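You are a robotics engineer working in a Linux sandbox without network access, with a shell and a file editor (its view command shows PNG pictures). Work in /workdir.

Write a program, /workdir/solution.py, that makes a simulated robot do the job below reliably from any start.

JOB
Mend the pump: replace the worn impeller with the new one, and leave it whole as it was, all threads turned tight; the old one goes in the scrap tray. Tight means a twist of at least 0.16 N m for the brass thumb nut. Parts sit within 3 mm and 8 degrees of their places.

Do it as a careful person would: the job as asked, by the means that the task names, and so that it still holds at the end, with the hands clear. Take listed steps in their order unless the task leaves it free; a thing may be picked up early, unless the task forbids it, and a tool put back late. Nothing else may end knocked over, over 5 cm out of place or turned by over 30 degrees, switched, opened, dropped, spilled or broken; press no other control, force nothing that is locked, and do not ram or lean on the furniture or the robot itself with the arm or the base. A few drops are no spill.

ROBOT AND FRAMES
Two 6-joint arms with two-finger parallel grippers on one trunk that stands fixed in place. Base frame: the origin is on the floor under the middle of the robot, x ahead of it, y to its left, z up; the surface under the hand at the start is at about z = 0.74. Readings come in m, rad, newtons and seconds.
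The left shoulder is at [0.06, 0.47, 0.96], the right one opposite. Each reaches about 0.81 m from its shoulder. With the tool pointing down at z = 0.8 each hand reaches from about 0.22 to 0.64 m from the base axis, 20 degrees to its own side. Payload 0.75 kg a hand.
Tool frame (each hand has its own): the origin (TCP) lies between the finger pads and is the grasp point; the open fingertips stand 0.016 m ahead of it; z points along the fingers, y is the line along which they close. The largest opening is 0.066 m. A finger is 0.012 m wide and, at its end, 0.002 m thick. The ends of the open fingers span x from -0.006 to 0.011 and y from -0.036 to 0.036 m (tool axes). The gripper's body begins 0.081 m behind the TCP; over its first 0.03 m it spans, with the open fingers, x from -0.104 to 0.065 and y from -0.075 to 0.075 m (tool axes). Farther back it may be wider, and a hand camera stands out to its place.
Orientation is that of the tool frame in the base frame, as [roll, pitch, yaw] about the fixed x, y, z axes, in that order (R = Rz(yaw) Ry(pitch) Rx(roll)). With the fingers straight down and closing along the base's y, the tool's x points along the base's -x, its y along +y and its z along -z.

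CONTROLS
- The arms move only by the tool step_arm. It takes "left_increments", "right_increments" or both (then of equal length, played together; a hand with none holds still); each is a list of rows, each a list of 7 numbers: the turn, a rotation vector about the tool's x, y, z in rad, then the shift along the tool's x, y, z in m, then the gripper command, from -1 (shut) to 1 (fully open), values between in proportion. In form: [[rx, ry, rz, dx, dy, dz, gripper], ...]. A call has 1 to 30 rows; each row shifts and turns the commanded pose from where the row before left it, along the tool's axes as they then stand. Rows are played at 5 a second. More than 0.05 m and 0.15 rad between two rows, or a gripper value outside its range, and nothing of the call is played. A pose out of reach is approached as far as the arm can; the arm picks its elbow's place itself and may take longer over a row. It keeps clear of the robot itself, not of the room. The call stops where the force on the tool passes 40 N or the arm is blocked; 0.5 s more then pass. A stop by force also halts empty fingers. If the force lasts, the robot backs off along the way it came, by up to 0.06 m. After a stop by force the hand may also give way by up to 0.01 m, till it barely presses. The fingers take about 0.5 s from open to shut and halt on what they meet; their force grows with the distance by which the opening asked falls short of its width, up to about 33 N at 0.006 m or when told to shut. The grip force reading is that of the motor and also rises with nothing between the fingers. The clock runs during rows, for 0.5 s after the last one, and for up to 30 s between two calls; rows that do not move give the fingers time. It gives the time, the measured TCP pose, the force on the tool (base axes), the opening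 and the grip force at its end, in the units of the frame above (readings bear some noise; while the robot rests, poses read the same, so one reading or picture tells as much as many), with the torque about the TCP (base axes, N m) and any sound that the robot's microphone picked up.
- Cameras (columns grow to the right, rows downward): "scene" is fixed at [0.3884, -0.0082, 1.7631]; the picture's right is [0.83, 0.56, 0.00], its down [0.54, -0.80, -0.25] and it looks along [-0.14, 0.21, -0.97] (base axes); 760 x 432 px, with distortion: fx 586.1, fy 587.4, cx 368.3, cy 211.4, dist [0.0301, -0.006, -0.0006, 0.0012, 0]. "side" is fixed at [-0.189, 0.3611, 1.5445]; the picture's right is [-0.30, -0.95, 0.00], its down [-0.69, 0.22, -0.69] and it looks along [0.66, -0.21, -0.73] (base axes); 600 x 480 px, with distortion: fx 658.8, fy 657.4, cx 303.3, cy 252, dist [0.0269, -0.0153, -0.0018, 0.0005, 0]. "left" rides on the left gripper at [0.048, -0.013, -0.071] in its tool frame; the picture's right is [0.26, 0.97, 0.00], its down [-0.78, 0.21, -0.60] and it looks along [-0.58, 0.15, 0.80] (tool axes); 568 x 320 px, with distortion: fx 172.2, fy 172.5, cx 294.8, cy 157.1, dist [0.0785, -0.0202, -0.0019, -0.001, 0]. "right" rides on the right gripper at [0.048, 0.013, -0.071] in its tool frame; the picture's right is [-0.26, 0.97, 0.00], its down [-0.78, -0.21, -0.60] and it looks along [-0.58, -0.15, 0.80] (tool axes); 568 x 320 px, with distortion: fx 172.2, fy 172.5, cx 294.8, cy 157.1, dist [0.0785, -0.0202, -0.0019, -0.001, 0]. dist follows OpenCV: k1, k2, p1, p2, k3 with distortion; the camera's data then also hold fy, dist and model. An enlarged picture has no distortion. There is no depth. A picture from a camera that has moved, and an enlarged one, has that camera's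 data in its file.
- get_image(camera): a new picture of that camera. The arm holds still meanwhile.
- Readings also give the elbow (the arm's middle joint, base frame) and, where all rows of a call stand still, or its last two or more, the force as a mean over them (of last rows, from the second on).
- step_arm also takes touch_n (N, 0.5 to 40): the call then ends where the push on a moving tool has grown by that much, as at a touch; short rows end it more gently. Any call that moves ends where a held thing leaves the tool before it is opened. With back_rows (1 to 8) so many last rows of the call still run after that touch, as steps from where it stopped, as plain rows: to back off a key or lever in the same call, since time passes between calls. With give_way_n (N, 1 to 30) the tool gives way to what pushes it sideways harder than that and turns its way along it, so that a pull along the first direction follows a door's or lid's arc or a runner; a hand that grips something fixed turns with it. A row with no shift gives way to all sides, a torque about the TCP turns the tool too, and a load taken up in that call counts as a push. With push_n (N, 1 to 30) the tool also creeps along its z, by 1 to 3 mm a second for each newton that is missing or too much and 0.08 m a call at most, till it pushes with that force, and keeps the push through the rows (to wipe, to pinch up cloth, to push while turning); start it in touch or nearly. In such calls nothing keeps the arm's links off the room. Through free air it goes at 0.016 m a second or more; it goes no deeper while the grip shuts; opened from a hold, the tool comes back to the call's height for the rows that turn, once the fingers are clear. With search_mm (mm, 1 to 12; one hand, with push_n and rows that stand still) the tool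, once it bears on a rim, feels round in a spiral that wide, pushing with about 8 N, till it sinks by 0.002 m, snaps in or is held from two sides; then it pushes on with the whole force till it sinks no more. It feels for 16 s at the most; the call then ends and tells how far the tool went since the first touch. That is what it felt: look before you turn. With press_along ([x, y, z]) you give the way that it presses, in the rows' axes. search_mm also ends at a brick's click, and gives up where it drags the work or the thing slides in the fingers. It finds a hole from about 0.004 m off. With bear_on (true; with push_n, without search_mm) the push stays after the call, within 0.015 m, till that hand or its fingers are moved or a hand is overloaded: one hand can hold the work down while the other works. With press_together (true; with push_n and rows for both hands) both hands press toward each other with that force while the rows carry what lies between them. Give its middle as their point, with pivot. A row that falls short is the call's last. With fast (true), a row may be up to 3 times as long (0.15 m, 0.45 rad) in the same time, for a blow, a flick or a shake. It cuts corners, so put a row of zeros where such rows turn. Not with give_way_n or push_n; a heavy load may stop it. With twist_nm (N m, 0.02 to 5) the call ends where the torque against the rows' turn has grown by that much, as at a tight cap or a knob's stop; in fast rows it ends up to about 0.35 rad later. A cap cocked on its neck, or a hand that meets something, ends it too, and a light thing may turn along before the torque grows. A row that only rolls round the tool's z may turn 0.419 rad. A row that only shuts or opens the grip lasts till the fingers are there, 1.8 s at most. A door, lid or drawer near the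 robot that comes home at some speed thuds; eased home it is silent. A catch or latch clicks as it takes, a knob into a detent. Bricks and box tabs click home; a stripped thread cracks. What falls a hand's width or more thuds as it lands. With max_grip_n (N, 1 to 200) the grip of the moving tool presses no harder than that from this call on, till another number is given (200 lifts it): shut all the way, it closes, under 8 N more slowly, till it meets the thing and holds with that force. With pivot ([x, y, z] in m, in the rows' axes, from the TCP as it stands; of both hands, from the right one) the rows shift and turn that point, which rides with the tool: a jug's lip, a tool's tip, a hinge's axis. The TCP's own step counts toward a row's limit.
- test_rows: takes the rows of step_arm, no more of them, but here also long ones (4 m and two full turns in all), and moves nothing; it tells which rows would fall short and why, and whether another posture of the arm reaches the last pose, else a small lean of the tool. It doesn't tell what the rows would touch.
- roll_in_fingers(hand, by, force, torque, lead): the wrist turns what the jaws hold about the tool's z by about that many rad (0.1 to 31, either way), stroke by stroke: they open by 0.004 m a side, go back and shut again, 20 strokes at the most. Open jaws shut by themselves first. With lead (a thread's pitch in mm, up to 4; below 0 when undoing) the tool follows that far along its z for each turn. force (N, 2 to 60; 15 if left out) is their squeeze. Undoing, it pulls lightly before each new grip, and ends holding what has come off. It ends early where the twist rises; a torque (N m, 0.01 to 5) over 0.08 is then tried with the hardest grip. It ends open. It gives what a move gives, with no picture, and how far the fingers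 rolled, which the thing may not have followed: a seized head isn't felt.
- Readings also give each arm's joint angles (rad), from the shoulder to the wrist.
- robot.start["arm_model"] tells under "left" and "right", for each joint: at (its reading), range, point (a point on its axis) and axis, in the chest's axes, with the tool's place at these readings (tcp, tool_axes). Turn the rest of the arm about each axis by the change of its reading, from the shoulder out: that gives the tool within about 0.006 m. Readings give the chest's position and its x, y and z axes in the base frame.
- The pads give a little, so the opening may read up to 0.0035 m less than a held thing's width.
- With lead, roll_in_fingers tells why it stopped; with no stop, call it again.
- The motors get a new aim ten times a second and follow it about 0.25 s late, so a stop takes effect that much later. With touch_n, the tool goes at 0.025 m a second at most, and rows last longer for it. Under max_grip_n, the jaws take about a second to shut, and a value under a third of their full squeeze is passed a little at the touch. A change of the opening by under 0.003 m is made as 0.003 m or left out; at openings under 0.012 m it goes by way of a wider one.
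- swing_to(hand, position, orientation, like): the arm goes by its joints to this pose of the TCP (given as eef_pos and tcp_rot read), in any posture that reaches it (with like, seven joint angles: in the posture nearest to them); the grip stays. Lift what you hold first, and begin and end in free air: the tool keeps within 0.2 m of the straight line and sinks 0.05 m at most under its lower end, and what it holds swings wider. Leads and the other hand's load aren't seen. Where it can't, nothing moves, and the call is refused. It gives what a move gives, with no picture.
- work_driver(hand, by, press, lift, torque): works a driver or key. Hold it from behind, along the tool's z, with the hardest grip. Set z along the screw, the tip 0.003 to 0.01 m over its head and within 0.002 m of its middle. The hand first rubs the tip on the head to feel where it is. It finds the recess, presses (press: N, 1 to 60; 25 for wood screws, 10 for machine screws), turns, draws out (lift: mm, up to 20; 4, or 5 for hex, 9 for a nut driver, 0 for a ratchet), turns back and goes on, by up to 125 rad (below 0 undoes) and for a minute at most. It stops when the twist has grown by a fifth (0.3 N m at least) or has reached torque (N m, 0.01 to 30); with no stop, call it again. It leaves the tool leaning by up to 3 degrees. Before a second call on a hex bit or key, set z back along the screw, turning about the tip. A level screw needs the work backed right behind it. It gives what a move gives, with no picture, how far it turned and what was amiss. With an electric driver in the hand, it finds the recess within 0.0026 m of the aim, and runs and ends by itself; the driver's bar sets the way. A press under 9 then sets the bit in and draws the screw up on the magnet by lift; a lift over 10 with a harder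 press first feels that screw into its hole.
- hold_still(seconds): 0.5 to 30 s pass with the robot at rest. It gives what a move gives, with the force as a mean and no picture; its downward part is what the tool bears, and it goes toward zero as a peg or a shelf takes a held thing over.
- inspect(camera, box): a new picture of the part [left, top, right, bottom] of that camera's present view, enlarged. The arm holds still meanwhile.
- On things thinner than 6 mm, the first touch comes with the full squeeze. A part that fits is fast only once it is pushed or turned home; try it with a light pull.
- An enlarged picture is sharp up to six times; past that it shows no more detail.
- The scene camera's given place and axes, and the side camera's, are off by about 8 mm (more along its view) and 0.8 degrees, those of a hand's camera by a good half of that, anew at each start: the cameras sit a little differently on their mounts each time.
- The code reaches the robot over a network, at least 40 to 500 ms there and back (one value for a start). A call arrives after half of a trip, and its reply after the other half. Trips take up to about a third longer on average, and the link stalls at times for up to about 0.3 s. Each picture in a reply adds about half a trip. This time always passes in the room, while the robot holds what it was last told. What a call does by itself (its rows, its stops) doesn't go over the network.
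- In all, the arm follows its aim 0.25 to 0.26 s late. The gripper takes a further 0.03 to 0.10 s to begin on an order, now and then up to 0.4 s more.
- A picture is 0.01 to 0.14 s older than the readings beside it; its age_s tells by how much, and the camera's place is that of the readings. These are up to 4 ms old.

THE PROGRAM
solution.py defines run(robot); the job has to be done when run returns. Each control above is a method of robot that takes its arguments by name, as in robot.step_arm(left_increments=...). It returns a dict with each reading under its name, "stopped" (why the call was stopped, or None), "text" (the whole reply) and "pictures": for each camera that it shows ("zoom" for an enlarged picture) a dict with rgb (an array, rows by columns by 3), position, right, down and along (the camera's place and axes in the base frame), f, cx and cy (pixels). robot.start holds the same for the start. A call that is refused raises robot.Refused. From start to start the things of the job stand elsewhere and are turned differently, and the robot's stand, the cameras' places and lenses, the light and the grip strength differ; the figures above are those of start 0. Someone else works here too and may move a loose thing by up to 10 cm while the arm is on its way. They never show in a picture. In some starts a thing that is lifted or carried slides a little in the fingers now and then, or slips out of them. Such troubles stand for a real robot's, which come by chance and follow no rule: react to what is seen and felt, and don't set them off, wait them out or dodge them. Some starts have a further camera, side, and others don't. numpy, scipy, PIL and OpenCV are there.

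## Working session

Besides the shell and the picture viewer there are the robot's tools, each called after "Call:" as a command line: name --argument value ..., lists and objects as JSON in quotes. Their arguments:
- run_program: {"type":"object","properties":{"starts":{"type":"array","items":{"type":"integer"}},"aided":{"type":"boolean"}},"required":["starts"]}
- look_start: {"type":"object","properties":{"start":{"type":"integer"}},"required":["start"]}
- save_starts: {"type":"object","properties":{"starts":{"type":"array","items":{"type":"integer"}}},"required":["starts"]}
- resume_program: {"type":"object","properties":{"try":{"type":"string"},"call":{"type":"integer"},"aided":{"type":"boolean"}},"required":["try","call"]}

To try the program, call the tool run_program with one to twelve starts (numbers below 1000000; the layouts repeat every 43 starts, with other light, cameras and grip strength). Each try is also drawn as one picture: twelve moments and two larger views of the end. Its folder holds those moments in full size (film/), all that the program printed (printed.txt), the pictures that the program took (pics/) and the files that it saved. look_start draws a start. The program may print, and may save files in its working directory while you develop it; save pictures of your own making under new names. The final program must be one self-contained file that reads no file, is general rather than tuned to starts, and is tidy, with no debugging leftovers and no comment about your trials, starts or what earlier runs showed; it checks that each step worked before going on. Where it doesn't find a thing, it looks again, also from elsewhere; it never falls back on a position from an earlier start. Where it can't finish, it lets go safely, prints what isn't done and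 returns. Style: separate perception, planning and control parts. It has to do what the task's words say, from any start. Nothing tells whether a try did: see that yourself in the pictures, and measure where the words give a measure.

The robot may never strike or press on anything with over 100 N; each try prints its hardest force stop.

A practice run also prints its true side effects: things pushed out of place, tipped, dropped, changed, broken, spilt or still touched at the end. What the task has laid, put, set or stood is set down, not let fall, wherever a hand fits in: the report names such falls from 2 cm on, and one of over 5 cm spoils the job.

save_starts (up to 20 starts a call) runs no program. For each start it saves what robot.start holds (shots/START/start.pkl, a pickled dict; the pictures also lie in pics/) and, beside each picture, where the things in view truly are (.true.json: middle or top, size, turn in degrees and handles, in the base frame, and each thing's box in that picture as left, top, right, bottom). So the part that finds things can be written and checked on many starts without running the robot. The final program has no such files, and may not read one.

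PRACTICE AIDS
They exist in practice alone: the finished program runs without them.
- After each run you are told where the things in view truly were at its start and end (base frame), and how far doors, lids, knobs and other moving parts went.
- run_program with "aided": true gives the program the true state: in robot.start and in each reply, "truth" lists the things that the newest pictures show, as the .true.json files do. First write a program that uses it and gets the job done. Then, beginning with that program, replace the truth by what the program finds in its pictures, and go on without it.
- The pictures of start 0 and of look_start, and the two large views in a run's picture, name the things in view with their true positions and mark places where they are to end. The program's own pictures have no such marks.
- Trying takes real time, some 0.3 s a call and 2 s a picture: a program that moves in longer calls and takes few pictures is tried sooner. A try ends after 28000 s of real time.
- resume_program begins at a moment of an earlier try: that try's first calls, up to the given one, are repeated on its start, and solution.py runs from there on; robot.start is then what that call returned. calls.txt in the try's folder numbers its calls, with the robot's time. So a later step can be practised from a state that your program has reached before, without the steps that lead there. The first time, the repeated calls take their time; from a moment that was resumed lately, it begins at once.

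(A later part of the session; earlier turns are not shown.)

```bash
cd /workdir; ls; wc -l src/*.py
```

```text
old
pics
runs
shots
solution.py
src
start0
tmp
tools
   177 src/arm.py
    76 src/find.py
   269 src/fit.py
   121 src/geom.py
   557 src/job.py
   120 src/kin.py
   170 src/parts.py
   319 src/plan.py
   169 src/see.py
   166 src/world.py
  2144 total
```

```bash
cd /workdir; cat src/job.py
```

```text
from arm import *

# ---------------------------------------------------------------------------
# Control: getting about. One arm works while the other one waits.
# ---------------------------------------------------------------------------

HOVER = 45 * MM


class Pilot:
    def __init__(self, planner):
        self.planner, self.arms = planner, list(planner.arms)
        self.active = self.bound_for = None

    def clear_the_view(self):
        """Take both hands from where they start, high over the table, to where they wait."""
        for arm in self.arms:
            arm.go(sweep(arm.joints, arm.chain.inverse(stowed(arm))))

    def travel(self, arm, goal, room=20 * MM):
        if self.active not in (None, arm):
            self.stow()
        self.active, self.bound_for = arm, goal
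        path = self.planner.route(arm, goal, room) or self.planner.route(arm, goal, room / 2)
        if path is None:
            raise Mishap("there is no clear way")
        arm.go(path)

    def hover(self, arm, tool):
        self.travel(arm, backed_off(tool, HOVER))

    def stow(self):
        if self.active is not None:
            self.travel(self.active, stowed(self.active))
            self.active = None

    def viewpoints(self, target, distances, count, room=25 * MM, arms=None):
        """Take the hands, one after the other, to places from which they see the target; yields the arm at each."""
        for arm in sorted(arms or self.planner.arms, key=lambda arm: arm is not self.active):
            for tool in self.planner.outlooks(arm, target, distances, count, room):
                try:
                    self.travel(arm, tool, room)
                except Mishap:
                    self.back_off()
                    continue
                if arm.load is None and arm.asked_opening < FULL_OPENING:
                    arm.open(FULL_OPENING)
                yield arm

    def back_off(self):
        """After a mishap: note where it was, free the fingers unless they carry something, and draw straight up."""
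        arm = self.active
        if arm is None:
            return
        arm.setbacks.append(arm.calibration.joints(self.bound_for))
        arm.relax()
        if arm.load is not None and not arm.grips():
            arm.load.missing = arm.load.dropped = True
        if arm.load is None or arm.load.missing:
            arm.let_go()
        rise = min(30 * MM, ceiling(arm, arm.pose) - arm.pose[2, 3])
        arm.follow(arm.calibration.line(arm.pose, raised(arm.pose, rise), 0.008), free=False)


# ---------------------------------------------------------------------------
# Control: looking, to get to know the scene and the arms and to find things
# ---------------------------------------------------------------------------


class Scout:
    def __init__(self, pilot, cameras):
        self.pilot, self.cameras = pilot, cameras
        self.planner, self.world = pilot.planner, pilot.planner.world

    def survey(self):
        world = self.world
        self.pilot.clear_the_view()
        self.survey_pump()
        for thing, camera in itertools.product((world.leaflet, world.tray, world.new), self.cameras):
            if thing.pose is None:
                fit = seek(camera, world, thing, world.table[:3, 3], 0.5)
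                thing.pose = fit and levelled(fit.pose)
        maps = [map_table(camera.look(), world.table[:3, 3]) for camera in self.cameras]
        world.cells, world.room = maps[0][0], np.max([room for _, room in maps], axis=0)

    def survey_pump(self):
        """Find the pump, and put right the given places of the fixed cameras by it."""
        anchored = []
        for camera in self.cameras * 2:
            seen = None if camera in anchored else find_pump(camera, self.world, 0.06 if anchored else 0.42)
            if seen is not None:
                if not anchored:
                    self.world.place_pump(seen[:2, 3], yaw_of(seen))
                camera.correction = self.world.pump @ inverse(seen) @ camera.correction
                anchored.append(camera)
        if not anchored:
            raise Mishap("the pump is not to be seen")
        self.cameras = anchored

    def calibrate_arms(self):
        calibrated = [arm for arm in self.pilot.arms if any(self.calibrate(arm) for _ in range(2))]
        if not calibrated:
            raise Mishap("neither hand's camera sees the pump")
        self.planner.arms = calibrated
        for thing in (self.world.tray, self.world.new):
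            thing.missing = thing.pose is None

    def calibrate(self, arm):
        """Find the camera's place on the hand from the fingers, then the arm's errors from views of the pump."""
        pump = self.world.pump[:3, 3]
        self.find_mount(arm)
        afar = self.pilot.viewpoints(pump, (0.17, 0.2, 0.24), 3, 45 * MM, [arm])
        if not any(self.sight_pump(arm, 45 * MM) for _ in afar):
            return False
        for _ in self.pilot.viewpoints(pump, (0.12, 0.15, 0.19), 6, 30 * MM, [arm]):
            self.sight_pump(arm, 25 * MM)
        return len(arm.calibration.sightings) > 3

    @staticmethod
    def find_mount(arm):
        views, openings = [], []
        for opening in mm(20, 44, 66):
            arm.open(opening)
            views.append(arm.look(apply(arm.pose, mm((0, -52, 15), (0, 52, 15), (15, 0, -15), (-10, 0, 20)))))
            openings.append(arm.opening)
        mount = fit_mount(views, openings, arm.read_mount)
        if mount is not None:
            arm.calibration.set_mount(mount)

    def sight_pump(self, arm, reach):
        pump = self.world.pump
        view = arm.look(ball(pump[:3, 3] + UP * 0.01, 0.06 + reach))
        fit = fit_near(view, self.world.landmark(), [pump], [8 * MM] * 3 + [4 * DEG] * 3, reach, SPACE)
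        if fit is None or fit.support < SURE_SUPPORT:
            return False
        arm.calibration.add_sighting(view.joints, pump, inverse(view.pose) @ fit.pose, fit.information)
        return True

    def look_at_shaft(self):
        for arm in self.pilot.viewpoints(self.world.pump[:3, 3], (0.09, 0.13), 2):
            shaft = measure_shaft(arm, self.world)
            if shaft is not None:
                self.world.shaft = shaft
                return
        raise Mishap("the bare shaft is not to be seen")

    def locate(self, arm, thing, reach=0.0, turn=0.0):
        """Measure a thing anew with the hand's camera."""
        fit = measure(arm, self.world, thing, thing.pose, reach, turn)
        if fit is None:
            thing.missing = True
            raise Mishap(f"the {thing.name} is not where it was")
        thing.pose = thing.aligned(levelled(fit.pose), thing.pose)

    def find(self, thing):
        for fit in filter(None, self.glances(thing)):
            fit = self.second_look(thing, levelled(fit.pose)) if isinstance(thing, Part) else fit
            if fit:
                thing.pose, thing.missing = levelled(fit.pose), False
                return
        raise Impasse(f"the {thing.name} is not to be found")

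    def glances(self, thing):
        """Look for a thing on its peg, then round its last place, on the pump, and farther off: a fit or None each."""
        world, pump = self.world, self.world.pump[:3, 3]
        last = np.r_[(world.table if thing.pose is None else thing.pose)[:2, 3], TABLE_LEVEL]
        near, far = [(last, 0.15)], [(last + polar(0.25, heading), 0.15) for heading in YAWS[::4]]
        if isinstance(thing, Part) and length(last[:2] - pump[:2]) < 0.2:
            near.append((pump, 0.07))
        if world.on_pump(thing.pose):
            guess = pose_of(apply(world.pump, thing.seat[:3, 3]) + UP * 9 * MM, rot_z(yaw_of(thing.pose)))
            for arm in self.pilot.viewpoints(thing.middle(guess), (0.07, 0.1, 0.13), 1):
                yield best([measure(arm, world, thing, guess, 13 * MM, 10 * DEG, PLUMB)], SURE_SUPPORT)
        for places, views in ((near, 2), (far, 1)):
            for (place, reach), camera in itertools.product(places, self.cameras):
                self.pilot.stow()
                yield seek(camera, world, thing, place, reach)
            for place, reach in places:
                for arm in self.pilot.viewpoints(place, (0.16, 0.2, 0.24), views):
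                    yield seek(arm, world, thing, place, reach)

    def second_look(self, part, pose):
        """The fit of a part that seemed to be at this pose, from near by; None if it was a likeness by chance."""
        believed, part.pose = part.pose, pose
        fits = (measure(arm, self.world, part, pose, 15 * MM, np.pi, SPACE)
                for arm in self.pilot.viewpoints(part.middle(pose), (0.1, 0.13, 0.17), 2))
        fit = next((fit for fit in fits if fit and fit.merit > SURE_SUPPORT), None)
        part.pose = believed
        return fit


# ---------------------------------------------------------------------------
# Control: picking up and putting down
# ---------------------------------------------------------------------------

CONTACT_FORCE = 13.0


class Carrier:
    def __init__(self, scout):
        self.scout, self.pilot, self.planner, self.world = scout, scout.pilot, scout.planner, scout.world

    def bring(self, part, park=False):
        """Bring a part to its goal, by way of the table if need be; or just park it on the table."""
        for _ in range(8):
            if not self.world.on_pump(part.pose) if park else self.planner.is_home(part):
                return
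            carry = self.planner.carry(part, park) if tilt_of(part.pose) < part.tipping_tilt else None
            carry = carry or self.planner.righting(part)
            if carry is None:
                part.missing, part.dropped = True, False
                raise Mishap(f"the {part.name} is out of reach")
            if self.pick(part, carry):
                self.deliver(carry)
        raise Mishap(f"the {part.name} does not get to its place")

    def pick(self, part, carry):
        """Grip a part and lift it; False if it doesn't stand as the plan took it to."""
        arm, believed = carry.arm, part.pose
        arm.make_ready(carry.width)
        self.pilot.hover(arm, part.pose @ carry.grasp)
        self.scout.locate(arm, part, 18 * MM, np.pi)
        if not is_near(believed, part.pose, 8 * MM, 8 * DEG):
            return False
        self.come_down(arm, part, carry.grasp)
        self.grip(arm, part)
        arm.take(part, apply(carry.grasp, PADS[:3, 3]))
        start = arm.pose
        stopped = arm.follow(arm.calibration.line(start, raised(start, 12 * MM), 4 * MM), free=False)
        if stopped or not arm.grips() or arm.pose[2, 3] < start[2, 3] + 5 * MM:
            part.missing = True
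            raise Mishap(f"the {part.name} did not come along")
        arm.move(raised(start, 35 * MM), 0.008, free=False)
        self.check_hold(arm)
        return True

    def come_down(self, arm, part, grasp):
        """From above a part, bring the open fingers round it."""
        for height, tolerance in ((18 * MM, 1.2 * MM), (0, 0.7 * MM)):
            tool = backed_off(part.pose @ grasp, height)
            arm.move(tool, 0.02 if height else 0.005)
            if arm.upthrust > CONTACT_FORCE + 5:
                raise Mishap("the fingers met something")
            arm.settle(tool, tolerance, 1.5 * tolerance)
        self.scout.locate(arm, part)
        if not is_near(arm.pose, part.pose @ grasp, 1.5 * MM, np.pi):
            arm.settle(part.pose @ grasp, 0.7 * MM)

    @staticmethod
    def grip(arm, part):
        arm.shut()
        if not arm.grips():
            part.missing = True
            raise Mishap(f"the fingers missed the {part.name}")

    def check_hold(self, arm):
        hold = measure_hold(arm, self.world)
        if hold is not None:
            arm.hold = hold

    def deliver(self, carry):
        """Take the held part where the plan says; if the way it sits in the fingers rules that out, put it by."""
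        arm, part, pose = carry.arm, carry.arm.load, None
        if carry.direct:
            goal, ways = self.planner.goal_of(part)
            pose = self.planner.landing(arm, [turned(goal, turn) for turn in YAWS[::len(YAWS) // ways]])
        elif carry.spot is not None:
            pose = self.planner.landing(arm, [turned(carry.spot, turn) for turn in YAWS[[0, 1, -1]]])
        if pose is None:
            self.put_by(arm)
        elif not carry.direct:
            self.set_down(arm, pose)
        elif part is self.world.worn:
            self.lay_in_tray(arm, pose)
        else:
            self.slide_on(arm, pose)

    def put_by(self, arm):
        self.check_hold(arm)
        pose = self.planner.any_spot(arm)
        if pose is None:
            raise Mishap(f"there is no room for the {arm.load.name}")
        self.set_down(arm, pose)

    def lay_in_tray(self, arm, pose):
        self.pilot.travel(arm, raised(pose, 75 * MM) @ inverse(arm.hold))
        self.scout.locate(arm, self.world.tray, 18 * MM, 10 * DEG)
        goal, _ = self.planner.goal_of(arm.load)
        self.set_down(arm, pose_of(goal[:3, 3], pose[:3, :3]))

    def set_down(self, arm, pose):
        self.pilot.travel(arm, raised(pose, 30 * MM) @ inverse(arm.hold))
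        self.check_hold(arm)
        tool = raised(pose, 7 * MM) @ inverse(arm.hold)
        arm.move(tool, 0.008)
        arm.settle(tool, 2 * MM, 2 * MM)
        if self.lower(arm, pose) > 5 * MM:
            raise Mishap("something is in the way")
        self.release(arm, arm.load)

    def slide_on(self, arm, pose):
        """Line the held part up over its peg by the hand's camera, and slide it down."""
        world, part, pump = self.world, arm.load, self.world.pump
        seat = inverse(pump) @ pose
        above = raised(seat, part.peg_top + 3 * MM - seat[2, 3])
        self.pilot.travel(arm, raised(pump @ above, 22 * MM) @ inverse(arm.hold))
        self.check_hold(arm)
        arm.move(raised(pump @ above, 3 * MM) @ inverse(arm.hold), 0.008)
        for _ in range(3):
            for _ in range(3):
                arm.settle(pump @ above @ inverse(arm.hold), 0.4 * MM, 0.8 * MM)
                self.check_hold(arm)
                seen = measure_pump(arm, world)
                pump = pump if seen is None else seen
                miss = twist_between(pump @ above, arm.pose @ arm.hold)
                if length(miss[:2]) < 0.45 * MM and length(miss[3:]) < 1.2 * DEG:
                    break
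            if self.lower(arm, pump @ seat) < 3 * MM:
                self.release(arm, part)
                return
            arm.move(raised(pump @ above, 1 * MM) @ inverse(arm.hold), 0.005, free=False)
        raise Mishap(f"the {part.name} does not slide on")

    @staticmethod
    def lower(arm, pose):
        """Lower the held part until something bears it; how far above this pose it then is."""
        tool = pose @ inverse(arm.hold)
        for height in np.arange(arm.pose[2, 3] - tool[2, 3] - 2 * MM, -5 * MM, -2 * MM):
            arm.move(raised(tool, height), free=False)
            if arm.upthrust > CONTACT_FORCE:
                break
        return arm.pose[2, 3] - tool[2, 3]

    def release(self, arm, part):
        """Let go of a part where it is, draw back, and see how it stands."""
        arm.relax()
        arm.let_go()
        part.dropped = False
        arm.move(backed_off(arm.pose, 35 * MM), 0.008)
        self.scout.locate(arm, part, 6 * MM if stands(part.pose) else 18 * MM, 15 * DEG)


# ---------------------------------------------------------------------------
# Control: turning the nuts, in strokes round their axes
# ---------------------------------------------------------------------------

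PITCH = 1.25 * MM
FLAT = 45 * DEG
SEATED_TWIST, TIGHT_TWIST, AMPLE_TWIST = 0.15, 0.28, 0.38
LOOK_EVERY = 10.0


class Turner:
    def __init__(self, carrier):
        self.carrier, self.scout, self.pilot = carrier, carrier.scout, carrier.pilot
        self.planner, self.world = carrier.planner, carrier.world

    def rise_of(self, nut):
        return (inverse(self.world.pump @ nut.seat) @ nut.pose)[2, 3]

    def reach(self, nut, way):
        """Bring the open fingers round a nut, at the start of a stroke that turns it this way."""
        stroke = self.planner.stroke(nut)
        if stroke is None:
            raise Impasse(f"the {nut.name} is out of reach")
        nut.pose = pose_of(nut.pose[:3, 3])
        grasp = grasp_of(nut, stroke.lean, stroke.low if way > 0 else stroke.high)
        stroke.arm.make_ready(nut.grip_width)
        self.pilot.hover(stroke.arm, nut.pose @ grasp)
        self.scout.locate(stroke.arm, nut, 6 * MM)
        self.carrier.come_down(stroke.arm, nut, grasp)
        return stroke

    @staticmethod
    def swing_open(stroke, nut, heading, to):
        """Let go of the nut and swing the open fingers to another heading."""
        arm = stroke.arm
        arm.relax()
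        arm.let_go()
        arm.go(arm.arc(nut.pose @ grasp_of(nut, stroke.lean, heading), nut.pose[:3, 3], to - heading))
        arm.settle(nut.pose @ grasp_of(nut, stroke.lean, to), 0.9 * MM, 1.2 * MM)

    def feel_flats(self, stroke, nut, way):
        """Grip a nut at three headings; the openings tell at which one near the stroke's start its flats lie."""
        start = heading = stroke.low if way > 0 else stroke.high
        turns, widths = np.arange(3) * FLAT / 3, []
        for turn in turns:
            if turn:
                self.swing_open(stroke, nut, heading, start + way * turn)
            self.carrier.grip(stroke.arm, nut)
            heading = start + way * turn
            widths.append(stroke.arm.opening)
        flats = start + way * ((np.angle(-np.dot(widths, np.exp(8j * turns))) / 8 + 0.1) % FLAT - 0.1)
        self.swing_open(stroke, nut, heading, flats)
        return flats

    def unscrew(self, nut):
        """Undo a nut till it should rest loose on its stud; at least by a turn and a half."""
        stroke = self.reach(nut, 1)
        arm, begin = stroke.arm, self.feel_flats(stroke, nut, 1)
        nut.turns_on_stud, unseen = max(nut.turns_on_stud, 1.5), 0.0
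        while True:
            self.carrier.grip(arm, nut)
            angle = stroke.high - begin
            rise = np.clip(LOOSE_RISE - self.rise_of(nut), 0, PITCH * angle / (2 * np.pi))
            arm.go(arm.arc(arm.pose, nut.pose[:3, 3], angle, rise), free=False)
            nut.pose, begin, unseen = raised(nut.pose, rise), stroke.low, unseen + angle
            nut.turns_on_stud -= angle / (2 * np.pi)
            if nut.turns_on_stud <= 0:
                break
            self.swing_open(stroke, nut, stroke.high, stroke.low)
            if unseen > LOOK_EVERY:
                self.scout.locate(arm, nut)
                unseen = 0.0
        self.carrier.release(arm, nut)

    def run_down(self, nut):
        """Turn a nut down its stud till it resists."""
        stroke = self.reach(nut, -1)
        arm, angle = stroke.arm, stroke.high - stroke.low
        turned_by = unseen = 0.0
        while turned_by < 9 * 2 * np.pi:
            self.carrier.grip(arm, nut)
            start, sink = arm.pose, np.clip(self.rise_of(nut), 0, PITCH * angle / (2 * np.pi))
            stopped = arm.follow(arm.arc(start, nut.pose[:3, 3], -angle, -sink), False, twist_nm=SEATED_TWIST)
            gone = (yaw_of(start @ inverse(arm.pose)) + 0.2) % (2 * np.pi) - 0.2 if stopped else angle
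            nut.pose = raised(nut.pose, -sink * gone / angle)
            if (stopped or arm.twist > 1.5 * SEATED_TWIST) and self.rise_of(nut) < 2 * MM:
                self.carrier.release(arm, nut)
                return
            self.swing_open(stroke, nut, stroke.high - gone, stroke.high)
            turned_by, unseen = turned_by + max(gone, FLAT), unseen + gone
            if stopped or unseen > LOOK_EVERY:
                self.scout.locate(arm, nut)
                unseen = 0.0
        raise Mishap(f"the {nut.name} does not run down")

    def tighten(self, nut):
        """Turn a nut on by its flats, in small steps; True once its twist is high enough."""
        stroke = self.reach(nut, -1)
        arm, begin, most = stroke.arm, self.feel_flats(stroke, nut, -1), 0.0
        for _ in range(3):
            self.carrier.grip(arm, nut)
            start, lead, narrowest, before = arm.pose, arm.aim - arm.joints, arm.opening, 0.0
            for heading in np.arange(begin - 0.04, stroke.low - 0.15, -0.04)[:24]:
                arm.play([arm.arc(start, nut.pose[:3, 3], heading - begin)[-1] + lead] * 3)
                most = max(most, (before + arm.twist) / 2 / np.cos(stroke.lean))
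                before, narrowest = arm.twist, min(narrowest, arm.opening)
                if most > AMPLE_TWIST or arm.opening > narrowest + 0.7 * MM:
                    break
            if most > TIGHT_TWIST:
                break
            begin = stroke.high + 0.1 - (stroke.high + 0.1 - heading) % FLAT
            self.swing_open(stroke, nut, heading, begin)
        self.carrier.release(arm, nut)
        return most > TIGHT_TWIST and self.rise_of(nut) < 2 * MM


# ---------------------------------------------------------------------------
# Control: the job. Each step can be taken up again from whatever state a mishap leaves.
# ---------------------------------------------------------------------------

ATTEMPTS = 9


class Job:
    def __init__(self, robot):
        self.robot, self.world = robot, World()
        self.planner = Planner(self.world, [Arm(robot, side) for side in ("left", "right")])
        self.pilot = Pilot(self.planner)
        cameras = [FixedCamera(robot, name) for name in ("scene", "side") if name in robot.start["pictures"]]
        self.scout = Scout(self.pilot, cameras)
        self.carrier = Carrier(self.scout)
        self.turner = Turner(self.carrier)

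    def steps(self):
        world, bring = self.world, self.carrier.bring
        return [
            ("look over the table", self.scout.survey),
            ("calibrate the arms", self.scout.calibrate_arms),
            ("choose a place for the cover", self.planner.keep_room_for_cover),
            *[(f"take off the {nut.name}", partial(self.take_off, nut)) for nut in world.nuts],
            ("take off the cover", partial(bring, world.cover, park=True)),
            ("lay the worn impeller in the tray", partial(bring, world.worn)),
            ("look at the shaft", self.scout.look_at_shaft),
            ("fit the new impeller", partial(bring, world.new)),
            ("fit the cover", partial(bring, world.cover)),
            *[(f"screw on the {nut.name}", partial(self.screw_on, nut)) for nut in world.nuts],
            *[(f"{what} the {nut.name}", partial(self.make_tight, nut))
              for what in ("tighten", "retighten") for nut in world.nuts],
            ("check the tray", self.check_tray),
            ("take the hands clear", self.pilot.stow),
        ]

    def take_off(self, nut):
        if self.world.on_peg(nut):
            self.turner.unscrew(nut)
        self.carrier.bring(nut, park=True)

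    def screw_on(self, nut):
        self.carrier.bring(nut)
        self.turner.run_down(nut)

    def make_tight(self, nut):
        if not (self.planner.is_home(nut) and self.turner.tighten(nut)):
            self.screw_on(nut)
            if not self.turner.tighten(nut):
                raise Mishap(f"the {nut.name} does not get tight")

    def check_tray(self):
        for thing in (self.world.tray, self.world.worn):
            self.scout.find(thing)
        self.carrier.bring(self.world.worn)

    def empty_hands(self):
        for arm in self.pilot.arms:
            if arm.load is not None:
                self.carrier.put_by(arm)

    def insist(self, step):
        """Do a step. After a mishap back off, find what has gone missing, empty the hands and try again."""
        for arm in self.pilot.arms:
            arm.setbacks.clear()
        for _ in range(ATTEMPTS):
            try:
                for thing in self.world.things:
                    if thing.missing:
                        self.scout.find(thing)
                self.empty_hands()
                step()
                return
            except (Mishap, self.robot.Refused) as mishap:
                reason = str(mishap)
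                self.pilot.back_off()
        raise Impasse(reason)

    def withdraw(self):
        """Put down whatever is held, and take the hands clear."""
        for action in (self.pilot.back_off, self.empty_hands, self.pilot.back_off, self.pilot.stow):
            with suppress(Mishap, self.robot.Refused):
                action()

    def do(self):
        steps = self.steps()
        while steps:
            try:
                self.insist(steps[0][1])
            except Impasse as impasse:
                self.withdraw()
                print(f"Stopped, because {impasse}. Not done: {'; '.join(name for name, _ in steps)}.")
                return
            steps.pop(0)
        print("The pump is mended, and the worn impeller lies in the scrap tray.")


def run(robot):
    Job(robot).do()
```

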